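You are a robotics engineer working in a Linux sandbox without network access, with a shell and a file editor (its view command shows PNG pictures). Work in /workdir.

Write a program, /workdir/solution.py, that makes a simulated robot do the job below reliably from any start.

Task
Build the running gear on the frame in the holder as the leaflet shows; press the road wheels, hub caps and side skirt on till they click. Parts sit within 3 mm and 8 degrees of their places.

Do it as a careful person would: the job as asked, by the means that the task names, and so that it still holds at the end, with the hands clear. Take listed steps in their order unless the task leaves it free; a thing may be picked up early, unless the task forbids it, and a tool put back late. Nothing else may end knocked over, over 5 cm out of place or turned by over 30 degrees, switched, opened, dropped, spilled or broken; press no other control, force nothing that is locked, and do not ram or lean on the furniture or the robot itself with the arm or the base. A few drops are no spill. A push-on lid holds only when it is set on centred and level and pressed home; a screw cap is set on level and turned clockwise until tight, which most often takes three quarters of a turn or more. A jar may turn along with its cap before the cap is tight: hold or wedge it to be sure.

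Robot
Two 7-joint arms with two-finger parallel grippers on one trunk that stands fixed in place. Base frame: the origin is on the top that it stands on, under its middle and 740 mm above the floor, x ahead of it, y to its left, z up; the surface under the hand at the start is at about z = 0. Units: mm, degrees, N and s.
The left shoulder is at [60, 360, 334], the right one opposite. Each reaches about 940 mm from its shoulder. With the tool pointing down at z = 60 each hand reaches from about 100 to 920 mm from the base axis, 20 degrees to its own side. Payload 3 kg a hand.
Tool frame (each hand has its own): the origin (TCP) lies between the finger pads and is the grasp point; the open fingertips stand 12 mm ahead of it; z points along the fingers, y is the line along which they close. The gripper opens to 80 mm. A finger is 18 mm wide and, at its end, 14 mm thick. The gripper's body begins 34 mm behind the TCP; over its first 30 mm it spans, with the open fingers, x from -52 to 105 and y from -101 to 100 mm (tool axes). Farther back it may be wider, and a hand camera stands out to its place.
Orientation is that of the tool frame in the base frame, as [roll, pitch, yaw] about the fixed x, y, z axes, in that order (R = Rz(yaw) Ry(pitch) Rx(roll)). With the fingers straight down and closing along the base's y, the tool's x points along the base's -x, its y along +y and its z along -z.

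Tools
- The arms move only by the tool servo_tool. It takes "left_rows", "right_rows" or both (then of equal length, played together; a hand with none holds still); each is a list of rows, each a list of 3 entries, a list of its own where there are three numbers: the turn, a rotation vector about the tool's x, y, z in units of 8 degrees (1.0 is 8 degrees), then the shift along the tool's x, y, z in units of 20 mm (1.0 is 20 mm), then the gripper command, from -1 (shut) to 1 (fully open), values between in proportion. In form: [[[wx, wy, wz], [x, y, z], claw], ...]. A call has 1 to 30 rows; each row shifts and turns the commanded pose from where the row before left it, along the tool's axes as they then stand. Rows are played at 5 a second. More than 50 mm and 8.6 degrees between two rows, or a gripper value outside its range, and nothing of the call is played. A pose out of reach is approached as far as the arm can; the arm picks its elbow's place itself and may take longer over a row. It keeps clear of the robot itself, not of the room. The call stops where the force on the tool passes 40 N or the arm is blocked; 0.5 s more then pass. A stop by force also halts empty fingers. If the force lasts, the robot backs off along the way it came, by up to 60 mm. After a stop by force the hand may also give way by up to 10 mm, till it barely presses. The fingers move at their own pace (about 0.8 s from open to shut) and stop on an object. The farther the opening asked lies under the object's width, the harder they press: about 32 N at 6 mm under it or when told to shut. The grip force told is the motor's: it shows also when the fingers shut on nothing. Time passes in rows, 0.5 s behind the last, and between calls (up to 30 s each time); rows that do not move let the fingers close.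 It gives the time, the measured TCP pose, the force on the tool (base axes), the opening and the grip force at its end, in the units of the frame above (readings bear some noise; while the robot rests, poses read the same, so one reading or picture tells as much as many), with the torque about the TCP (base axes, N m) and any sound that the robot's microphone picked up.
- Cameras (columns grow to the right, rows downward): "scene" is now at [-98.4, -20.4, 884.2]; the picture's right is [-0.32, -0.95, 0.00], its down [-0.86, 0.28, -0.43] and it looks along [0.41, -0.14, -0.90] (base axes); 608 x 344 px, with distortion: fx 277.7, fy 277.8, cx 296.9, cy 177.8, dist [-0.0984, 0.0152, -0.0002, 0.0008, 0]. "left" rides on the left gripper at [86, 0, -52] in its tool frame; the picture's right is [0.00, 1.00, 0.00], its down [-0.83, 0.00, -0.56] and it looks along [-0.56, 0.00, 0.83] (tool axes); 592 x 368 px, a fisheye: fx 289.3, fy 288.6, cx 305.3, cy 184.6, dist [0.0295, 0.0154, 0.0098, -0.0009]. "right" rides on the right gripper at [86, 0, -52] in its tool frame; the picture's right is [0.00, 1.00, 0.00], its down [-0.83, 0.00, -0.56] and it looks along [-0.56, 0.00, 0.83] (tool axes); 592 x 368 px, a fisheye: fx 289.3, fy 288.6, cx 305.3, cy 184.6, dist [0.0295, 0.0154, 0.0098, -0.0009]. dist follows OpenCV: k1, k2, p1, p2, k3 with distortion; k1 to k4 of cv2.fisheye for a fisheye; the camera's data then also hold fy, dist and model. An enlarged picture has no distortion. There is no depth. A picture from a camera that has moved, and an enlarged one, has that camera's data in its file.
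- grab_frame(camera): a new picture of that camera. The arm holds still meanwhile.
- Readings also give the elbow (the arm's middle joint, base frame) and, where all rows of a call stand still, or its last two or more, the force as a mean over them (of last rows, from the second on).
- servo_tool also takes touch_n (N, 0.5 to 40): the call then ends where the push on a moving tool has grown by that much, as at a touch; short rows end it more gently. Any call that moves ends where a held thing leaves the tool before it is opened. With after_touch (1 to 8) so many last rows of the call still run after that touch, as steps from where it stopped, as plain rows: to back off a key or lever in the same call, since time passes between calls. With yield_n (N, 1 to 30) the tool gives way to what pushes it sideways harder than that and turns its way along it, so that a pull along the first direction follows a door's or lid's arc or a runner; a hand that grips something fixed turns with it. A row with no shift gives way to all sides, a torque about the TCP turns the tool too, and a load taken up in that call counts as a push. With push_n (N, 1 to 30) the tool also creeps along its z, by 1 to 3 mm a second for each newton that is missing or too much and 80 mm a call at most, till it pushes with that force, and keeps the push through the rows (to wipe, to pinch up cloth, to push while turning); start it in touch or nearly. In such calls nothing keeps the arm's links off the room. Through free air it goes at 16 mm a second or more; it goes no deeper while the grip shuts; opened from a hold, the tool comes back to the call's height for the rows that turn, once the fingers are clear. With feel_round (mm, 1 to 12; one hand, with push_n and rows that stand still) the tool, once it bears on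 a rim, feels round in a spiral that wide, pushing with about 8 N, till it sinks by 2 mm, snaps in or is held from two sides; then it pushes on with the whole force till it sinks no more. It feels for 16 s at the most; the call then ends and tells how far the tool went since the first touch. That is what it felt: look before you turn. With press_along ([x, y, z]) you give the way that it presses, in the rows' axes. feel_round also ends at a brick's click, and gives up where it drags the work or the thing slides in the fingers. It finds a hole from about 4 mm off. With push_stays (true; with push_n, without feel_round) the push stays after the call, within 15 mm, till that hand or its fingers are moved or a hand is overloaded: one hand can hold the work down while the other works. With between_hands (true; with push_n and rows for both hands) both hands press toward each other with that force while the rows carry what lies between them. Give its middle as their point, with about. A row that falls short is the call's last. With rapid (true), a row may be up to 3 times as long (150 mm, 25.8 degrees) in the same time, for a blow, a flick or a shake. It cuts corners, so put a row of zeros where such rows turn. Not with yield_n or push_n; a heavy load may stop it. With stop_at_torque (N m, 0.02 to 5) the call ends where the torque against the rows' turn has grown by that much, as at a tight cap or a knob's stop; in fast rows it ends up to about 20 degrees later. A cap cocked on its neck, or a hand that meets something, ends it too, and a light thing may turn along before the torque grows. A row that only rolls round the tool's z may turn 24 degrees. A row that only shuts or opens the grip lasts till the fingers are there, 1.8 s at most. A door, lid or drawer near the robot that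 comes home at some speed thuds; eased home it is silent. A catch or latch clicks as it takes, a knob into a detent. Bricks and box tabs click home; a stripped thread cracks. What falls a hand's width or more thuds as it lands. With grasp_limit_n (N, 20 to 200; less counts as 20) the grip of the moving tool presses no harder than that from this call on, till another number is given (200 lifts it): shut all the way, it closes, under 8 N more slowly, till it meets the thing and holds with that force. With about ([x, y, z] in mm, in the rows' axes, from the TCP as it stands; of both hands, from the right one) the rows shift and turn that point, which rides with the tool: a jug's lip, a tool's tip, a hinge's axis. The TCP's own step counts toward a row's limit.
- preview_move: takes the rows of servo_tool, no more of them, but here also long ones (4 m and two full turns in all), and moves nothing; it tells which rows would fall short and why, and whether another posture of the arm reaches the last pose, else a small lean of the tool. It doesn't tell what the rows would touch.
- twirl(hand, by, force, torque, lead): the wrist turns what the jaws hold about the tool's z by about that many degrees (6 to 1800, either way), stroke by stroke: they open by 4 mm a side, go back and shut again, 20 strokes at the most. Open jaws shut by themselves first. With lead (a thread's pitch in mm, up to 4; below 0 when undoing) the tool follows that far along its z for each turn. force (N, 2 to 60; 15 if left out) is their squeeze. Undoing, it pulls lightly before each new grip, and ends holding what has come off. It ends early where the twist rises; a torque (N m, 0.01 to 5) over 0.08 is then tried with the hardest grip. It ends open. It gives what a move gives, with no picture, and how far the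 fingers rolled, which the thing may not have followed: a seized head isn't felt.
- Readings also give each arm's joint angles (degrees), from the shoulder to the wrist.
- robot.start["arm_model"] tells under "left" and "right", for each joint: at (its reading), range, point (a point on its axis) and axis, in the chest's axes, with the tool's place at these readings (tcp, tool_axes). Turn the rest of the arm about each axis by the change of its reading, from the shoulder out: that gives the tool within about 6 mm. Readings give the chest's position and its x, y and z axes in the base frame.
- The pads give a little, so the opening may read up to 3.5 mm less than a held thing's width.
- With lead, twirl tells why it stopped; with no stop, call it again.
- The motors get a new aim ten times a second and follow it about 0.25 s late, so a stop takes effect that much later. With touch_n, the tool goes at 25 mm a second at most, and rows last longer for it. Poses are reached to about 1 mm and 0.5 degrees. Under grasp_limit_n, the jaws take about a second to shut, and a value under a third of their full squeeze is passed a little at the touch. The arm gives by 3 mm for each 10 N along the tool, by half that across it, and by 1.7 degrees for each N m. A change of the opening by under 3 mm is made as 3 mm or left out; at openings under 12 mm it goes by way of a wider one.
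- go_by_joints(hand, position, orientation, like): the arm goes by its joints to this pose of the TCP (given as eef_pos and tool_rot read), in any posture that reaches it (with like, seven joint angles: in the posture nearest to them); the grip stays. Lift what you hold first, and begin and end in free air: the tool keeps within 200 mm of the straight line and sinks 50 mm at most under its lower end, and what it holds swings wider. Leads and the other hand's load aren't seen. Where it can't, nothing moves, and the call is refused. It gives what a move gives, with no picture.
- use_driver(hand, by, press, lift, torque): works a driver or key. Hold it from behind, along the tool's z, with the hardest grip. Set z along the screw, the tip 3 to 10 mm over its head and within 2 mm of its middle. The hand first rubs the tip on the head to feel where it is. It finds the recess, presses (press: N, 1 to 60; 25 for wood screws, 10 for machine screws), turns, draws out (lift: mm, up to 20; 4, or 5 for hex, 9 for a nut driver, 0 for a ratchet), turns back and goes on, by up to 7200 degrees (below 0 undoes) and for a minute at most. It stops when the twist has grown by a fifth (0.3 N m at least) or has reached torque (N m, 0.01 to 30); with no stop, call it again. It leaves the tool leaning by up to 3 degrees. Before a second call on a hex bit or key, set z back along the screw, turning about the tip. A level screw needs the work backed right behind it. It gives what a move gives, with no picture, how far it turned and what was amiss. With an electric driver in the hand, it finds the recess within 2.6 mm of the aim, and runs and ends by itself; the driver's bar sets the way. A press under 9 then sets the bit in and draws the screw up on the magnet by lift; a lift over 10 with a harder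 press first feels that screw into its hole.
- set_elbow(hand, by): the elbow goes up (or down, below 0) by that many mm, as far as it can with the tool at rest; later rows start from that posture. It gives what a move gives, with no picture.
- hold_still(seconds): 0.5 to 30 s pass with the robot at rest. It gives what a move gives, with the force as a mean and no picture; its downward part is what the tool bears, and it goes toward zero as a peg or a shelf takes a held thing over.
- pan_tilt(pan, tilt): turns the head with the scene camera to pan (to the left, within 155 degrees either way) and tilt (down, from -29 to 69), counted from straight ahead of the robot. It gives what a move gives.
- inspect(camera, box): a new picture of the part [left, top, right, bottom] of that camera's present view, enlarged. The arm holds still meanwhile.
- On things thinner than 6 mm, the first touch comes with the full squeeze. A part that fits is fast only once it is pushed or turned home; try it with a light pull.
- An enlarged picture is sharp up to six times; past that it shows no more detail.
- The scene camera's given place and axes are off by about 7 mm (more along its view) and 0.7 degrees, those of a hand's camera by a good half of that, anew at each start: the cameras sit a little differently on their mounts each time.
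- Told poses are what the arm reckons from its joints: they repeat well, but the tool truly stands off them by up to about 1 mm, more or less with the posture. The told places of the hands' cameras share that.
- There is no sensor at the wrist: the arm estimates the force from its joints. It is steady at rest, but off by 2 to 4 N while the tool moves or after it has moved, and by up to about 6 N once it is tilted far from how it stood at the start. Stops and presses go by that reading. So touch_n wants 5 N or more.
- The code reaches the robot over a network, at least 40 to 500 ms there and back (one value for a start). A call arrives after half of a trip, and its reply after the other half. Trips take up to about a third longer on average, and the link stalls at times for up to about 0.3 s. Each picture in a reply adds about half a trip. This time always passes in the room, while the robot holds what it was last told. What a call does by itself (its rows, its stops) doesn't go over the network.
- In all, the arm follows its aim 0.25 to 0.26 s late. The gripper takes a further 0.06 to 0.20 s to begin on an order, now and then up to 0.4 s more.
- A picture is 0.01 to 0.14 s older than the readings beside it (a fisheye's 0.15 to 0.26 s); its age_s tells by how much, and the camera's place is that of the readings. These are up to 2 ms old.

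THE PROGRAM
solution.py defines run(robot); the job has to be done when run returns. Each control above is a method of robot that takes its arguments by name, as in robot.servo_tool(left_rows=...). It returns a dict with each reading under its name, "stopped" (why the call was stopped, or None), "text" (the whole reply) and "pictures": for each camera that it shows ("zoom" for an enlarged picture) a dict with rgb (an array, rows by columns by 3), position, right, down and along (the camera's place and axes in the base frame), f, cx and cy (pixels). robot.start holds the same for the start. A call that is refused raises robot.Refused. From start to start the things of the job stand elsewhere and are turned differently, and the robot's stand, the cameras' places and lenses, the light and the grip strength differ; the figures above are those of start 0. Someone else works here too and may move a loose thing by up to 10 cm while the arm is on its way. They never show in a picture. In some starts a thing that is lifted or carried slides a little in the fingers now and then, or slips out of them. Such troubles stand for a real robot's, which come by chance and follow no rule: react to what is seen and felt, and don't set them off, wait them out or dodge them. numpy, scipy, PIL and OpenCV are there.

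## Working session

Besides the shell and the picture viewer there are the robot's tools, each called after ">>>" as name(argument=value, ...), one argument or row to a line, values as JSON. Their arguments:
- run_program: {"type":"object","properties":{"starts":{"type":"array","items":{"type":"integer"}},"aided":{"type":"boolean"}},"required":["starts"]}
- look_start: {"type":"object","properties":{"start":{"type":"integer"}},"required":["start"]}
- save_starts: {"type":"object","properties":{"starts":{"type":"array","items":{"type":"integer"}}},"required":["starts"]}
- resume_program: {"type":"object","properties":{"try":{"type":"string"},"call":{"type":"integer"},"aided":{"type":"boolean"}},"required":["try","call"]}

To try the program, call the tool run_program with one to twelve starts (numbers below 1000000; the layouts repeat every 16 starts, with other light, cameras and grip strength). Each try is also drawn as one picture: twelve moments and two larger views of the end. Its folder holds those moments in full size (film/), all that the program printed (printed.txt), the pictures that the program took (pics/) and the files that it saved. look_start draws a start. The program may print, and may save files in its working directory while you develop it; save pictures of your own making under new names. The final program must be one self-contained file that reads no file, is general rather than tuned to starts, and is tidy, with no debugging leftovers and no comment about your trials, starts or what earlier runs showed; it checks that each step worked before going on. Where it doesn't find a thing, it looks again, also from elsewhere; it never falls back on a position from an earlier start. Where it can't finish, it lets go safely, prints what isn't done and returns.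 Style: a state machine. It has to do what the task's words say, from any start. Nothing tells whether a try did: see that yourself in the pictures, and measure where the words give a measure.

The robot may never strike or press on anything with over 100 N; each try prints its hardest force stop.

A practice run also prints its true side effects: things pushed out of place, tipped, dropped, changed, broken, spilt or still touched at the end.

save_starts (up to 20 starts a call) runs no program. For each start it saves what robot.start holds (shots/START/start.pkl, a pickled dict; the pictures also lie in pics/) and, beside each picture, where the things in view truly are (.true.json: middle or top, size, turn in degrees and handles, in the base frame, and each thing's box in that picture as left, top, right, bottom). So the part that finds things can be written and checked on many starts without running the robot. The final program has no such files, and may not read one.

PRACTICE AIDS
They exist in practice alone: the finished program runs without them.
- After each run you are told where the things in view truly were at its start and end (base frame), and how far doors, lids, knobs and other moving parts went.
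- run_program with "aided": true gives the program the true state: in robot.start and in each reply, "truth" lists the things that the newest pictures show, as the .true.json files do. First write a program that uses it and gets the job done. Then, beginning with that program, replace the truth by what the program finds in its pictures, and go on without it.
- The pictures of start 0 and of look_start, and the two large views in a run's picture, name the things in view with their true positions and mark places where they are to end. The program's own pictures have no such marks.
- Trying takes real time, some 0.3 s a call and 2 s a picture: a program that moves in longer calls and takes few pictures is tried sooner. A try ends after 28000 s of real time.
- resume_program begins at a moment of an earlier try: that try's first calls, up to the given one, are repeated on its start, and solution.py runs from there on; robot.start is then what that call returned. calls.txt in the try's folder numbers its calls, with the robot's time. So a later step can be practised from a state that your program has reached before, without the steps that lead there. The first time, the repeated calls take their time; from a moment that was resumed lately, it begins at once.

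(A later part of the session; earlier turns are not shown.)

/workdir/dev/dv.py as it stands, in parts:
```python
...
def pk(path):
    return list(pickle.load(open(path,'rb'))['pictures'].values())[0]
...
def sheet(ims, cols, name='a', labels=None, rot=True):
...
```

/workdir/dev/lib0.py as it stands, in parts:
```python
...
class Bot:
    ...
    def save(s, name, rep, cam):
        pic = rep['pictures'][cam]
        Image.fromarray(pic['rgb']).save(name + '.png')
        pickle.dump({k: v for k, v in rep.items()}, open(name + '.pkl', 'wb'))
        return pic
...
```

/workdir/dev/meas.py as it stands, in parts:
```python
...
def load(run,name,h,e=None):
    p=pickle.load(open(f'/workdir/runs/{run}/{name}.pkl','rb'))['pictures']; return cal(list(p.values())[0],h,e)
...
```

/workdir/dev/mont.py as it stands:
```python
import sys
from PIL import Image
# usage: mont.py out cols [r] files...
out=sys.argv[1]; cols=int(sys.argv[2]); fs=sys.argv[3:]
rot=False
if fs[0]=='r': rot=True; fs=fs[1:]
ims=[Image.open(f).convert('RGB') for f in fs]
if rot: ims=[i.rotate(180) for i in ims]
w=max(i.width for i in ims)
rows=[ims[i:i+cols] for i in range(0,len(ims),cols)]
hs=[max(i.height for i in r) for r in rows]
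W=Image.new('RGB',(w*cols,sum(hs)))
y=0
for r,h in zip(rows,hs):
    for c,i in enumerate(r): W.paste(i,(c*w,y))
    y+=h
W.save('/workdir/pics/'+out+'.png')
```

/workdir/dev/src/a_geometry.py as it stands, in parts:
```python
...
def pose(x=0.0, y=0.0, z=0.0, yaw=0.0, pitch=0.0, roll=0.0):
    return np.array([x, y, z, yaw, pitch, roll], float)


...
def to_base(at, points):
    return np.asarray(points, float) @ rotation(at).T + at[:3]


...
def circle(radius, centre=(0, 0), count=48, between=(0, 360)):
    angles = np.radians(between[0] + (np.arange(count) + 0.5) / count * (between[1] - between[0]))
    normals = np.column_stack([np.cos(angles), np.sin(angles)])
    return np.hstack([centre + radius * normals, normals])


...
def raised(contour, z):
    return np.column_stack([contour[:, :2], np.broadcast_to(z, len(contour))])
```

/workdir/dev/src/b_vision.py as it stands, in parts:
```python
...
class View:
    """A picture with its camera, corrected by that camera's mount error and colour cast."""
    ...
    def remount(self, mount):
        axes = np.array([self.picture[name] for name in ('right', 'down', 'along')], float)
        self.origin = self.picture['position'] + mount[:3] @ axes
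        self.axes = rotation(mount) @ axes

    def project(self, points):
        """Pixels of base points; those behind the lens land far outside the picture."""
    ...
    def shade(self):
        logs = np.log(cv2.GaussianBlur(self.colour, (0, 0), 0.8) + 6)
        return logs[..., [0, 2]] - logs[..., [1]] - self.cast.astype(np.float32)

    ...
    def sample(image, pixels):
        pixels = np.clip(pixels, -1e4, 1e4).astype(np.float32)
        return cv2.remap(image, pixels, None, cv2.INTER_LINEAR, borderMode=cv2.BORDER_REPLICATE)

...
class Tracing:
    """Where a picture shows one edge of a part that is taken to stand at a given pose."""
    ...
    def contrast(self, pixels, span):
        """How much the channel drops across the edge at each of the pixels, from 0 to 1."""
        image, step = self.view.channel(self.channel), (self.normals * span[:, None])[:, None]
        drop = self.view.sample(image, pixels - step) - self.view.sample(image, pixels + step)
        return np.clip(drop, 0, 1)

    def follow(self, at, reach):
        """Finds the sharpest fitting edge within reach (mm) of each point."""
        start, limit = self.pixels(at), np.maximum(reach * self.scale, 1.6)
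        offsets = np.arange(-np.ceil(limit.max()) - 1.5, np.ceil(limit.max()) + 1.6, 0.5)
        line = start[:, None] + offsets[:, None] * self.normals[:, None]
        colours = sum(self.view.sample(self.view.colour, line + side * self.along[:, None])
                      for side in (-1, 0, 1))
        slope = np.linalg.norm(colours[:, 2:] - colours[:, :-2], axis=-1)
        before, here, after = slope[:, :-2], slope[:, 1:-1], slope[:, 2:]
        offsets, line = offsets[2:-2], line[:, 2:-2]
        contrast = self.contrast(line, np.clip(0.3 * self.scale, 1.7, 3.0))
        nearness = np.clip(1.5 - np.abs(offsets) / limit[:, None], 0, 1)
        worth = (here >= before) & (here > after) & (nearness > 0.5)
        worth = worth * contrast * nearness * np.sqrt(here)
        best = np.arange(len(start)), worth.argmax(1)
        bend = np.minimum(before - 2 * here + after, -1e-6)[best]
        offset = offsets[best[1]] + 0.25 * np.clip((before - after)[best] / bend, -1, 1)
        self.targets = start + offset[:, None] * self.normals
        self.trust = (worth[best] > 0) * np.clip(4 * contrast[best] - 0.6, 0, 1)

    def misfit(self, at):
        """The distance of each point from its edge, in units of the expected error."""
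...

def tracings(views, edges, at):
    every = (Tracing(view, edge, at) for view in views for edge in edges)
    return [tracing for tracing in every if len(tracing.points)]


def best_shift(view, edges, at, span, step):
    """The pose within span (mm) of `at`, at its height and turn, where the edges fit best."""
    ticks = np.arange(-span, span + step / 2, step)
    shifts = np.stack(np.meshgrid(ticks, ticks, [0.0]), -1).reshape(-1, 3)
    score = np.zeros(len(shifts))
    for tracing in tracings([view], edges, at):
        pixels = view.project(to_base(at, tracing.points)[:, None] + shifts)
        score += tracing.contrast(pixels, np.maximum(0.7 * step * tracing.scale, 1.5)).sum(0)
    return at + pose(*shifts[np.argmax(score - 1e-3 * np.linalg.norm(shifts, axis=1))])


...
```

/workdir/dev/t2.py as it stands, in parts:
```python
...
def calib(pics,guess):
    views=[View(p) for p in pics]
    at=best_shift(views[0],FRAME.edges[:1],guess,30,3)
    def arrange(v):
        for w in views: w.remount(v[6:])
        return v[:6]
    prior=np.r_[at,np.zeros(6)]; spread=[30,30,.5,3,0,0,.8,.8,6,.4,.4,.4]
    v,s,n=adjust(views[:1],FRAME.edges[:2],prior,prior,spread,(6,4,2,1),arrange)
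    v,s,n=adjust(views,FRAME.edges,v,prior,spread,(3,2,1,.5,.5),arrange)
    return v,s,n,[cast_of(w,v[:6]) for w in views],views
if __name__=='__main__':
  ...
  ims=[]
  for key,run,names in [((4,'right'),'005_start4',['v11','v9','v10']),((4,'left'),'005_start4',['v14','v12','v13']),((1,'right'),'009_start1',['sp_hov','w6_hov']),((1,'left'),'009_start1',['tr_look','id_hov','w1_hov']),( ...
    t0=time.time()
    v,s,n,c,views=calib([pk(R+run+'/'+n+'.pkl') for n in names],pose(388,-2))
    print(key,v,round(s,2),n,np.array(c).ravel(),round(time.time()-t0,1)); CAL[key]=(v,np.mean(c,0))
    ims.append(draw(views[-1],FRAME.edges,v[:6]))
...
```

View /workdir/pics/a.png

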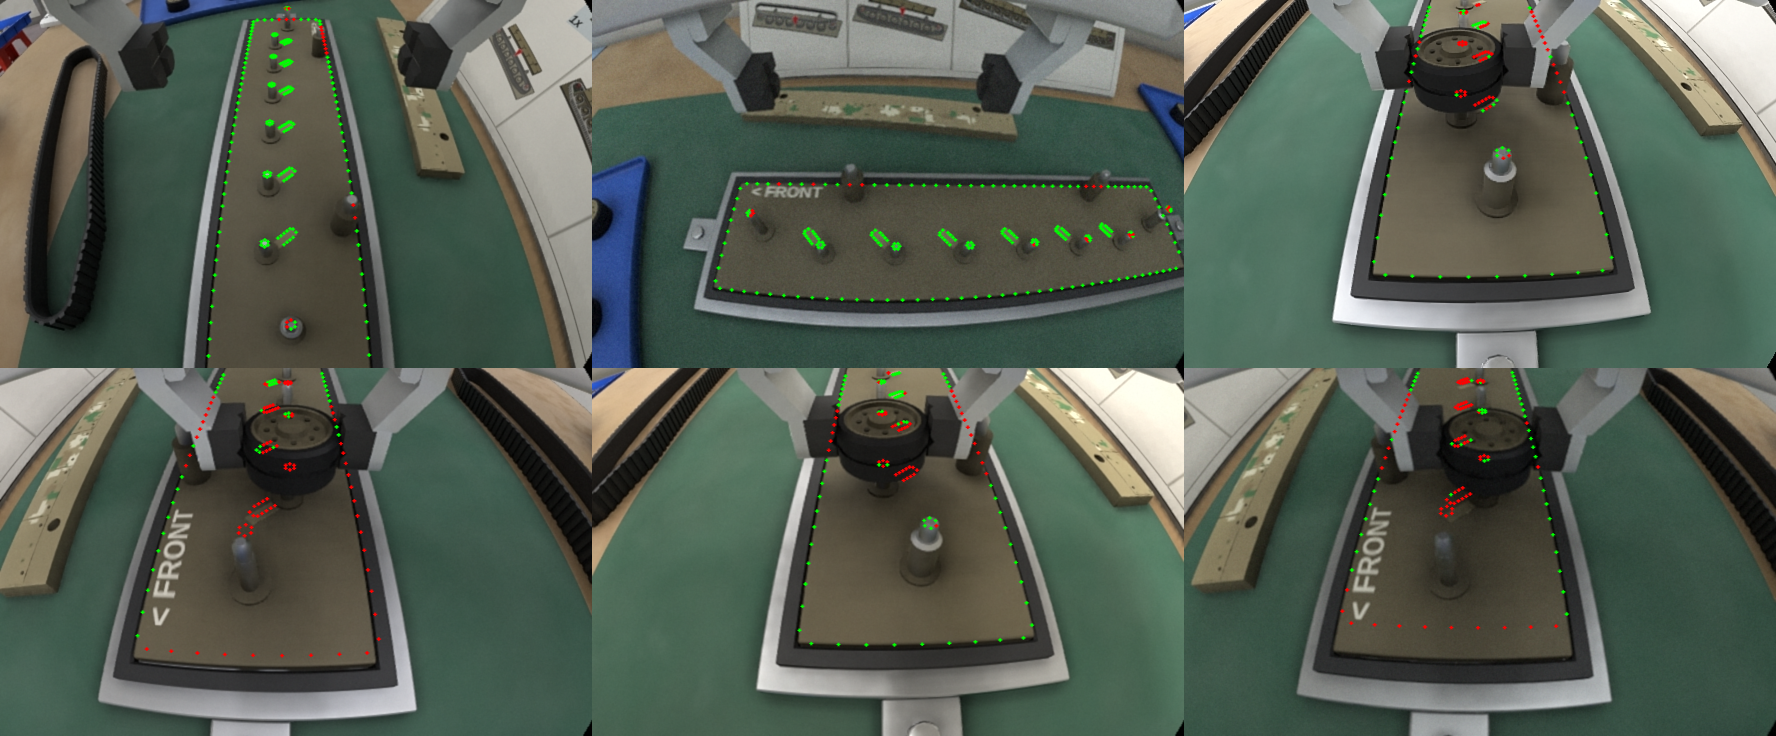

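```bash
cd /workdir/dev; python - <<'E'
s=open('src/b_vision.py').read()
a=s.index('def tracings(')
s=s[:a]+'''def tracings(view, edges, at):
    every = (Tracing(view, edge, at) for edge in edges)
    return [tracing for tracing in every if len(tracing.points)]


def best_shift(view, edges, at, span):
    """The pose within span (mm) of `at`, at its height and turn, where the edges fit best."""
    ticks, step = np.linspace(-span, span, 21, retstep=True)
    shifts = np.stack(np.meshgrid(ticks, ticks, [0.0]), -1).reshape(-1, 3)
    score = -1e-3 * np.linalg.norm(shifts, axis=1)
    for tracing in tracings(view, edges, at):
        pixels = view.project(to_base(at, tracing.points)[:, None] + shifts)
        score += tracing.contrast(pixels, np.maximum(0.7 * step * tracing.scale, 1.5)).sum(0)
    return at + pose(*shifts[np.argmax(score)])


def adjust(views, edges, prior, spread, span, reaches, arrange=lambda values: values):
    """Fits values, which `arrange` turns into a pose, so that the edges meet the pictures.

    Each picture is first searched within span (mm); then the edges are followed within each
    of the reaches in turn. Values with a spread of 0 stay at their prior. Returns the values,
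    the share of the points in view that lie on an edge, and the share that is in view.
    """
    values, free = np.array(prior, float), np.flatnonzero(spread)
    weight = 1 / np.square(np.asarray(spread, float)[free])
    for reach in reaches:
        at, traced = arrange(values), []
        for view in views:
            start = best_shift(view, edges, at, span) if span else at
            traced += [tracing.follow(start, reach) for tracing in tracings(view, edges, start)]
        if not traced:
            return values, 0.0, 0.0

        def misfits(trial):
            trial_at = arrange(trial)
            return np.concatenate([tracing.misfit(trial_at) for tracing in traced])

        misfit, trust = misfits(values), np.concatenate([tracing.trust for tracing in traced])
        nudges = 0.01 * np.eye(len(values))[free]
        slopes = np.column_stack([(misfits(values + nudge) - misfit) / 0.01 for nudge in nudges])
        change = np.zeros(len(free))
        for tolerance in np.geomspace(5 * (reach + span), 2.5, 8):
            say = trust / (1 + ((misfit + slopes @ change) / tolerance) ** 2) ** 2
            weighted = slopes.T * say * min(1, 30 / len(say))
            pull = weighted @ misfit + weight * (values - prior)[free]
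            change = -np.linalg.solve(weighted @ slopes + np.diag(weight), pull)
        values[free] += change
        span = 0
    arrange(values)
    support = np.mean(trust * (np.abs(misfit + slopes @ change) < 2.5))
    return values, support, len(trust) / len(views) / sum(len(edge.contour) for edge in edges)
'''
s=s.replace("""        self.trust = (worth[best] > 0) * np.clip(4 * contrast[best] - 0.6, 0, 1)
""","""        self.trust = (worth[best] > 0) * np.clip(4 * contrast[best] - 0.6, 0, 1)
        return self
""")
open('src/b_vision.py','w').write(s)
s=open('dv.py').read().replace("tracings([view], edges, at)","tracings(view, edges, at)"); open('dv.py','w').write(s)
s=open('t2.py').read()
a=s.index("    at=best_shift"); b=s.index("    return v,s,n,[cast")
s=s[:a]+'''    def arrange(v):
        for w in views: w.remount(v[6:])
        return v[:6]
    prior=np.r_[guess,np.zeros(6)]; spread=[30,30,.5,3,0,0,5,5,8,.5,.5,.5]
    v,s,n=adjust(views,FRAME.edges,prior,spread,25,(5,4,3,2,1,.5,.5),arrange)
'''+s[b:]
s=s.replace("['v11','v9','v10']","['v0','v9','v10']").replace("['v14','v12','v13']","['v12','v16','v17']").replace("round(s,2),n,","round(s,2),round(n,2),")
open('t2.py','w').write(s)
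E
python t2.py; grep -n "move left" ../runs/005_start4/printed.txt | cut -c1-60; cat e2.py | head -30
```

```text
(4, 'right') [380.14  -8.98   0.04   0.12   0.     0.    -0.48  -1.14  10.51   0.02  -0.25  -0.17] 0.93 0.86 [ 0.01 -0.04  0.01 -0.03  0.01 -0.04] 0.2
(4, 'left') [379.18  -9.72  -0.04  -1.03   0.     0.     0.44   3.1   -6.3   -0.38   0.21   0.16] 0.92 0.86 [-0.02 -0.02 -0.02 -0.03 -0.02 -0.01] 0.2
(1, 'right') [374.84  -6.54   0.01   0.12   0.     0.    -0.36  -0.56   3.57  -0.45  -0.25  -0.05] 0.52 0.53 [ 0.   -0.01  0.01 -0.03] 0.1
(1, 'left') [379.54 -10.93  -0.01  -0.28   0.     0.     0.87   4.53   3.1   -0.16   0.13  -0.23] 0.59 0.73 [ 0.02 -0.04  0.02 -0.03  0.02 -0.03] 0.2
(17, 'right') [382.46  -7.36   0.01  -0.4    0.     0.    -0.35  -0.23   1.57  -0.27   0.04  -0.  ] 0.54 0.55 [ 0.02 -0.03  0.03 -0.07] 0.1
(17, 'left') [379.67 -10.21  -0.01   0.     0.     0.     4.73   2.57   1.52   0.3   -0.75   0.43] 0.68 0.73 [ 0.   -0.06 -0.   -0.05 -0.   -0.05] 0.2
54:move left [400 -10 200] -> [400.3  -9.2 200.9] rot err [-
56:move left [400  60 110] -> [399.6  59.9 109.4] rot err [-
58:move left [400 -80 110] -> [399.5 -80.5 110.4] rot err [-
60:move left [380 -60 110] -> [380.5 -59.3 110.6] rot err [-
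62:move left [380  60 110] -> [379.1  58.6 109.4] rot err [ 
64:move left [380  40 110] -> [380.3  40.7 109.2] rot err [0
66:move left [380 -80 110] -> [379.6 -80.5 109.2] rot err [ 
68:move left [380 100 200] -> [379.6 100.9 200. ] rot err [ 
69:move left [420 250 200] -> [419.9 249.  200.1] rot err [-
def run(robot):
    b = Bot(robot)
    h = 'right'
    b.move(h, [400, -10, 220], down(0, 0))
    # small steps
    for i in range(2):
        b.servo(right_rows=[[[0,0,0],[0,0,0],1]]); print('zero', b.last['right_eef_pos'], b.last['right_tool_rot'], b.last['time'])
    for d in [0.2, 0.2, 0.2, 0.5, 0.5, 1, -1, -0.5, -0.3, -0.3]:
        b.servo(right_rows=[[[0,0,0],[-d/20,0,0],1]]); print('step x', d, b.last['right_eef_pos'], b.last['right_tool_rot'], b.last['time'])
    for d in [0.2, 0.2, 0.2, 0.5, 0.5, 1, -1, -0.5, -0.3, -0.3]:
        b.servo(right_rows=[[[0,0,0],[0,d/20,0],1]]); print('step y', d, b.last['right_eef_pos'], b.last['right_tool_rot'], b.last['time'])
    for d in [5, 5, -5, -5]:
        b.servo(right_rows=[[[0,0,0],[0,0,d/20],1]]); print('step z', d, b.last['right_eef_pos'], b.last['right_tool_rot'], b.last['time'])
    k = 0
    for h, views in (('right', [(400,-10,200,0,0),(400,-10,130,0,0),(400,60,110,0,0),(400,-80,110,0,0),(400,-80,110,-45,0),(380,-60,110,-90,0),(380,60,110,-90,0),(380,-10,170,-90,0),(400,-10,120,45,0),(380,40,110,90,0),(380,-80,110,90,0),(380,-10,170,90,0)]),
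                     ('left', [(400,-10,200,0,0),(400,60,110,0,0),(400,-80,110,0,0),(380,-60,110,-90,0),(380,60,110,-90,0),(380,40,110,90,0),(380,-80,110,90,0)])):
        for x, y, z, yaw, pitch in views:
            b.move(h, [x, y, z], down(yaw, pitch))
            print(b.last[h + '_joint angles'], b.last.get(h + " joints allow a turn about the tool's z of"))
            pic = b.grab(h, f'v{k}')
            b.zoom(h, [150, 0, 450, 300], f'z{k}')
            k += 1
        if h == 'right':
            b.move(h, [380, -250, 220], down(0))
            b.move(h, [400, -400, 220], down(0))
    b.move('left', [380, 100, 200], down(0))
    b.move('left', [420, 250, 200], down(0))
    for h, sy in (('right', -1), ('left', 1)):
      for P in ([195, 261*sy, 14], [233, 334*sy, 12], [213, 180*sy, 14], [246, 361*sy, 12], [280, 330*sy, 14], [120, -10, 14], [120, -80*sy, 14], [195, -261*sy, 14], [233, -334*sy, 12], [570, 335*sy, 14]):
        for yaw in (0, 90, -90):
```

```bash
cd /workdir/dev; cat > t3.py <<'E'
exec(open('/workdir/dev/dv.py').read())
CAL=pickle.load(open('cal.pkl','rb')); R='/workdir/runs/'
def orth(v,c,z,half=20,s=.07):
    X,Y=np.meshgrid(np.arange(half,-half,-s),np.arange(half,-half,-s),indexing='ij')
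    im=v.sample(v.picture['rgb'],v.project(np.stack([X+c[0],Y+c[1],X*0+z],-1))); o=im.copy()
    for r in (5,10,15): cv2.circle(o,(int(half/s),int(half/s)),int(r/s),(255,255,0),1)
    return cv2.addWeighted(im,.6,o,.4,0)
ims=[]
for st in (1,17):
  for name,h,pin in (('w6','right',WHEEL_PINS[0]),('sp','right',SPROCKET_PIN),('id','left',IDLER_PIN)):
    v,c=CAL[(st,h)]; w=View(pk(f'{R}009_start{st}/{name}_seatz.pkl'),v[6:],c)
    P=to_base(v[:6],[*pin,0]); ims.append(orth(w,P,31))
    Q=to_base(v[:6],[[*pin,0]])+raised(circle(10),31); print(name,np.median(w.sample(w.shade(),w.project(Q)[None])[0],0))
sheet(ims,3,rot=False)
E
python t3.py
```

```text
w6 [ 0.06 -0.17]
sp [-0.01  0.02]
id [-0.12 -0.18]
w6 [ 0.06 -0.19]
sp [ 0.04 -0.13]
id [-0.12 -0.15]
```

View /workdir/pics/a.png

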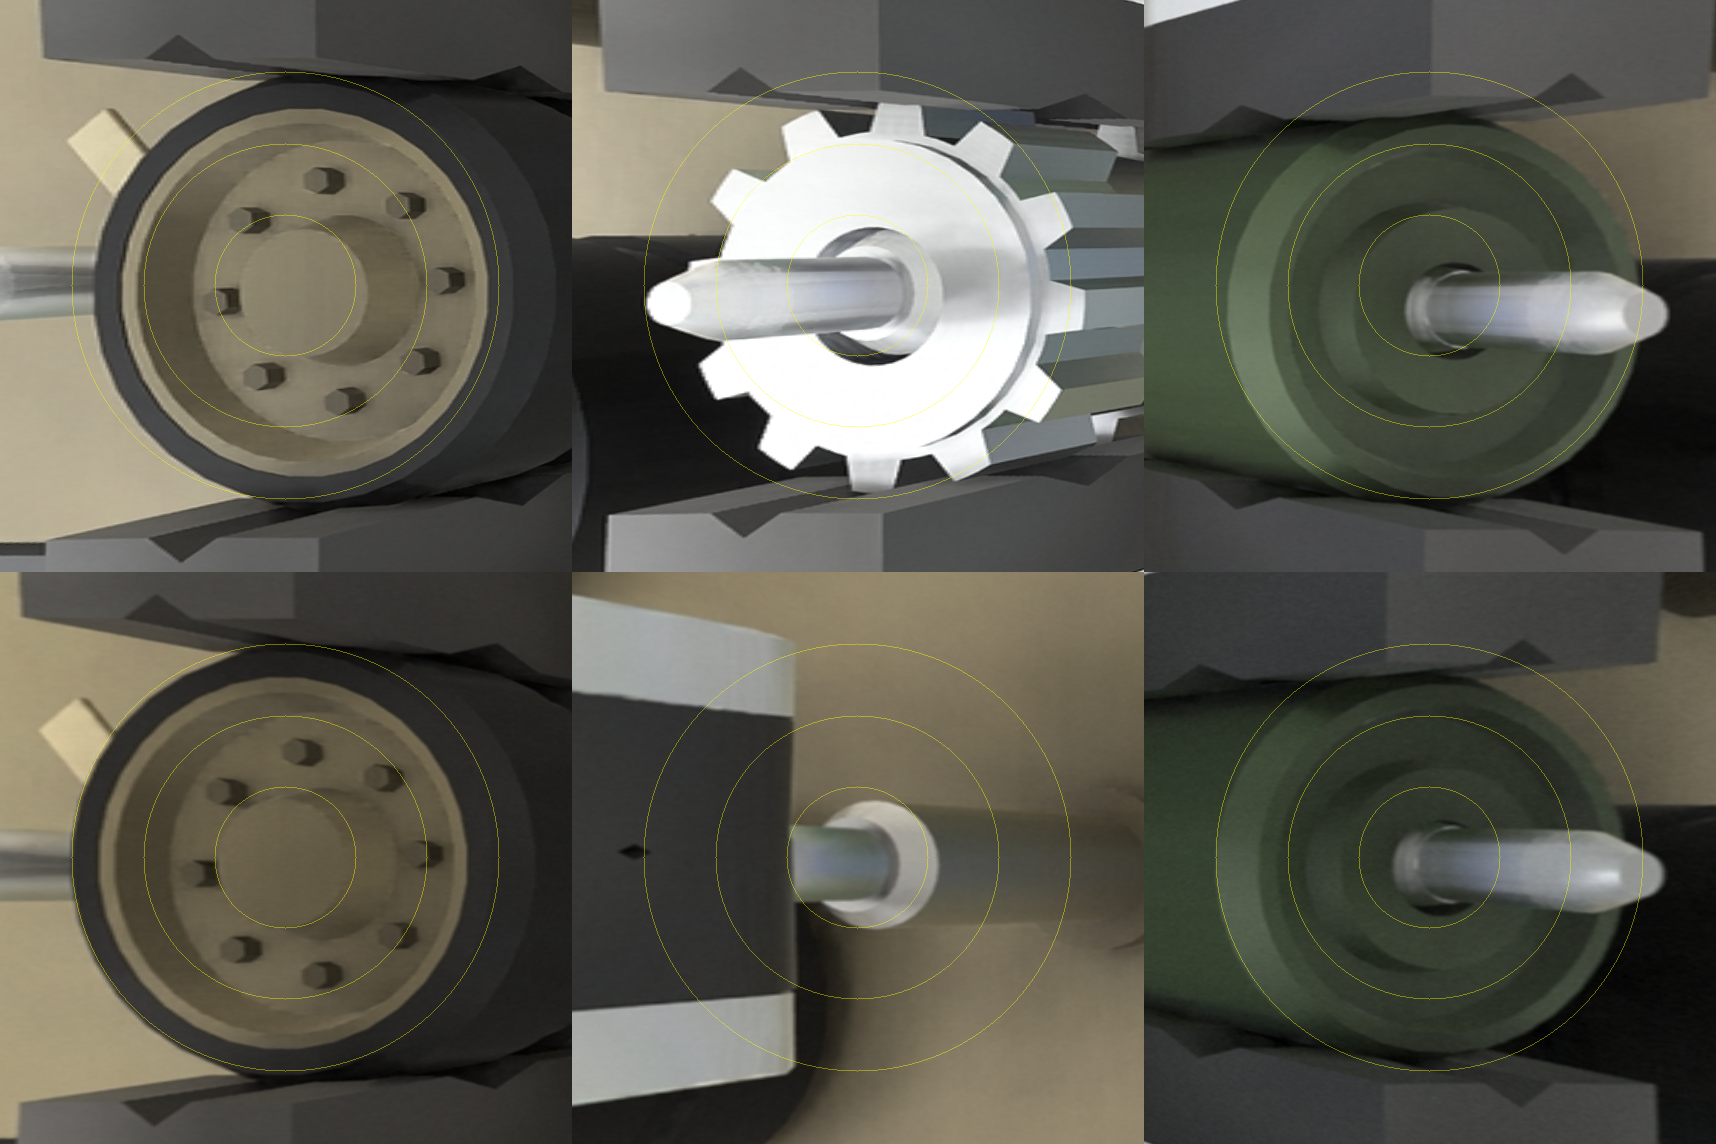

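```bash
cd /workdir; R=runs/008_start5; Q=runs/004_start4; python dev/mont.py a 4 r $R/cap_pre.png $R/cap_held.png $R/sp_pre.png $R/sp_held.png $Q/cap.png $Q/sprocket.png $Q/idler.png $Q/skirtz.png $Q/trackz.png $Q/trackz2.png $R/id_pre.png $R/cap_after.png; python - <<'E'
from PIL import Image
i=Image.open('/workdir/pics/a.png'); i.resize((i.width*3//4,i.height*3//4),Image.LANCZOS).save('/workdir/pics/a.png')
E
```

```text
(no output)
```

View /workdir/pics/a.png

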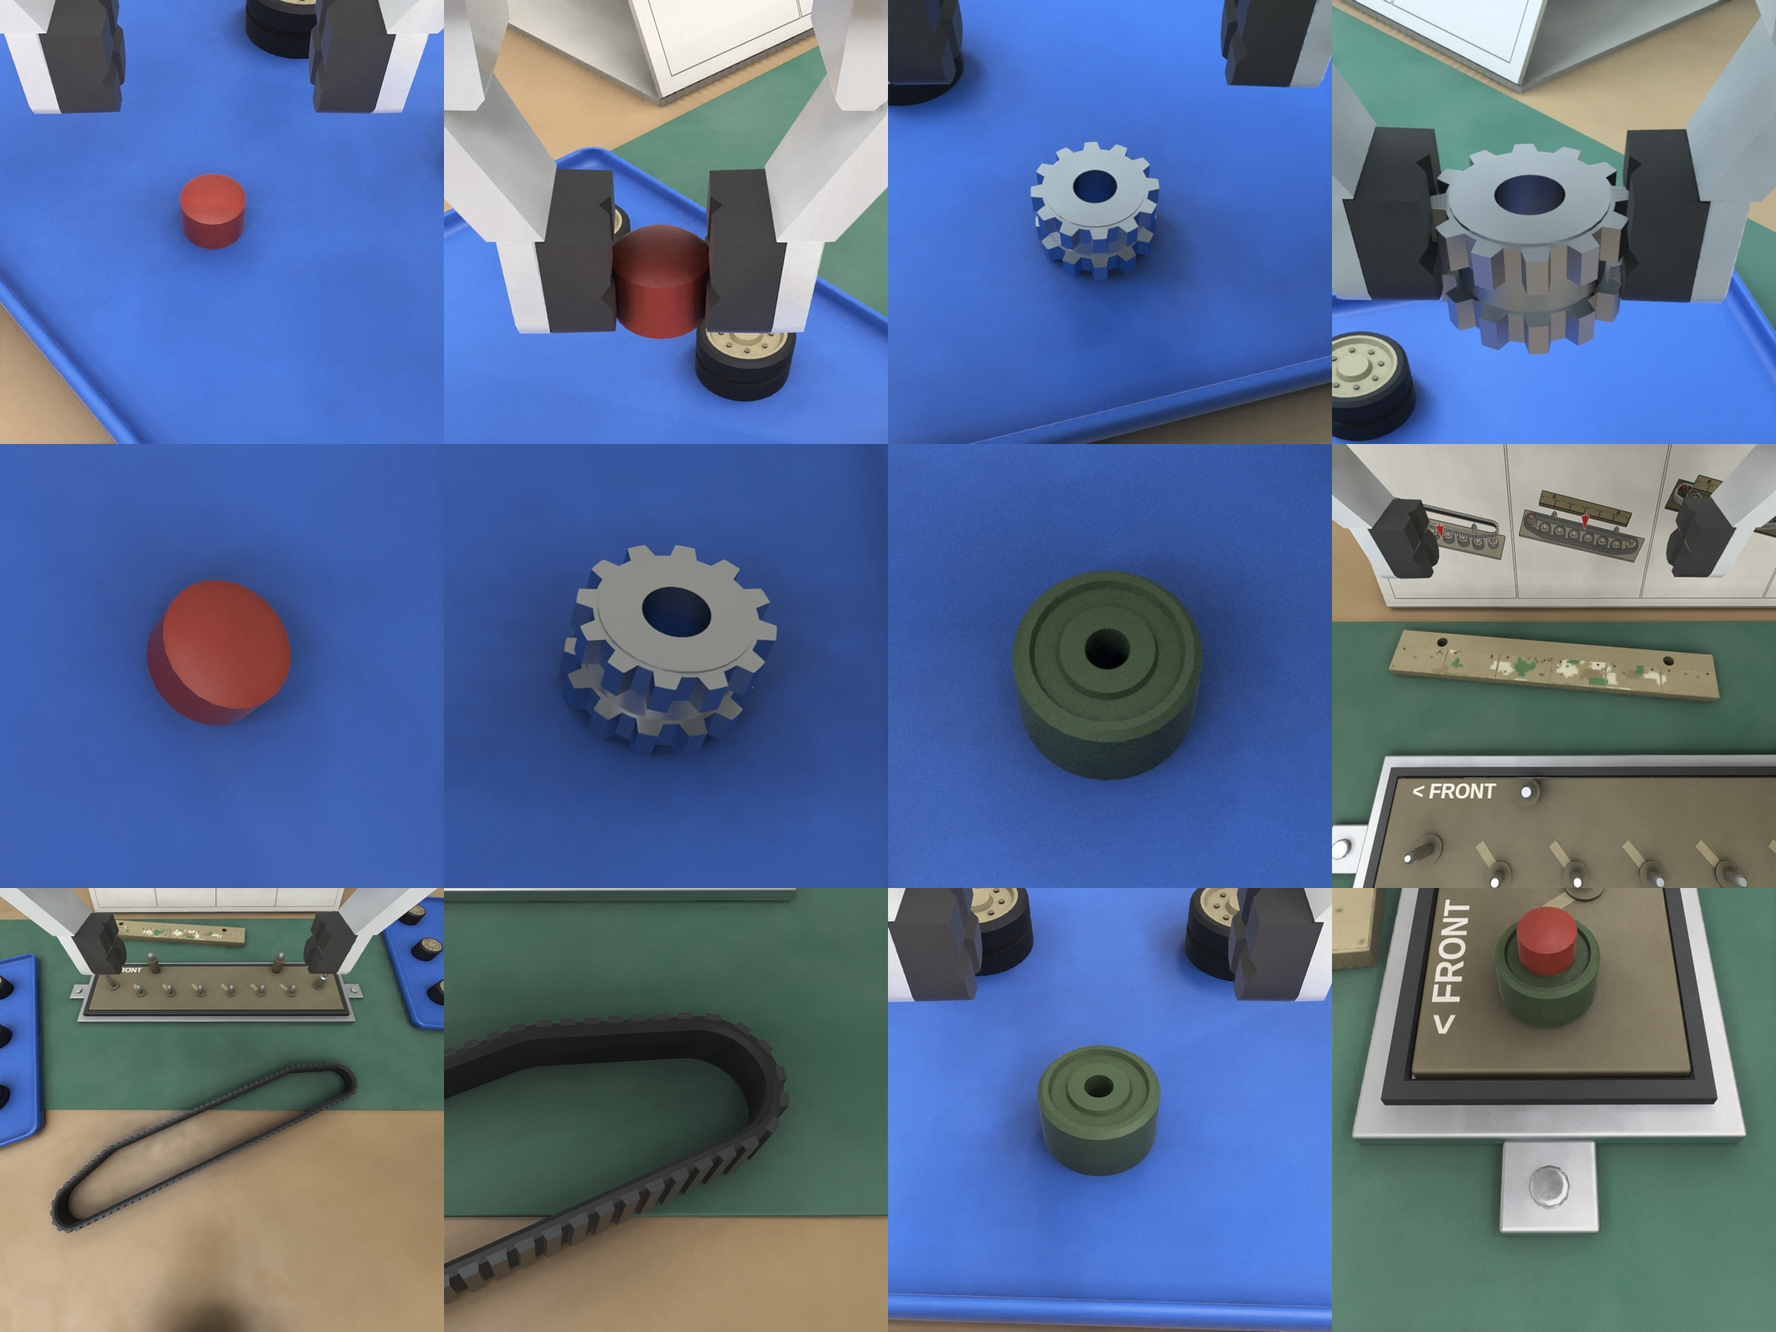

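```bash
cd /workdir/dev; cat > t4.py <<'E'
exec(open('/workdir/dev/dv.py').read())
CAL=pickle.load(open('cal.pkl','rb')); R='/workdir/runs/'
v,c=CAL[(17,'left')]; w=View(pk(R+'009_start17/profz.pkl'),v[6:],c)
s=.15
Z,X=np.meshgrid(np.arange(90,-30,-s),np.arange(-125,125,s),indexing='ij')
im=w.sample(w.picture['rgb'],w.project(np.stack([X+379.3,X*0-149.6,Z+149.7],-1))); o=im.copy()
for x in range(-120,121,10): cv2.line(o,(round((x+125)/s),0),(round((x+125)/s),900),(255,0,0) if x%50==0 else (255,255,0),1)
for z in range(-20,90,10): cv2.line(o,(0,round((90-z)/s)),(2000,round((90-z)/s)),(255,0,0) if z%50==0 else (255,255,0),1)
Image.fromarray(cv2.addWeighted(im,.7,o,.3,0)).save('/workdir/pics/a.png'); print(w.origin)
E
python t4.py
```

```text
[404.02 290.68 109.47]
```

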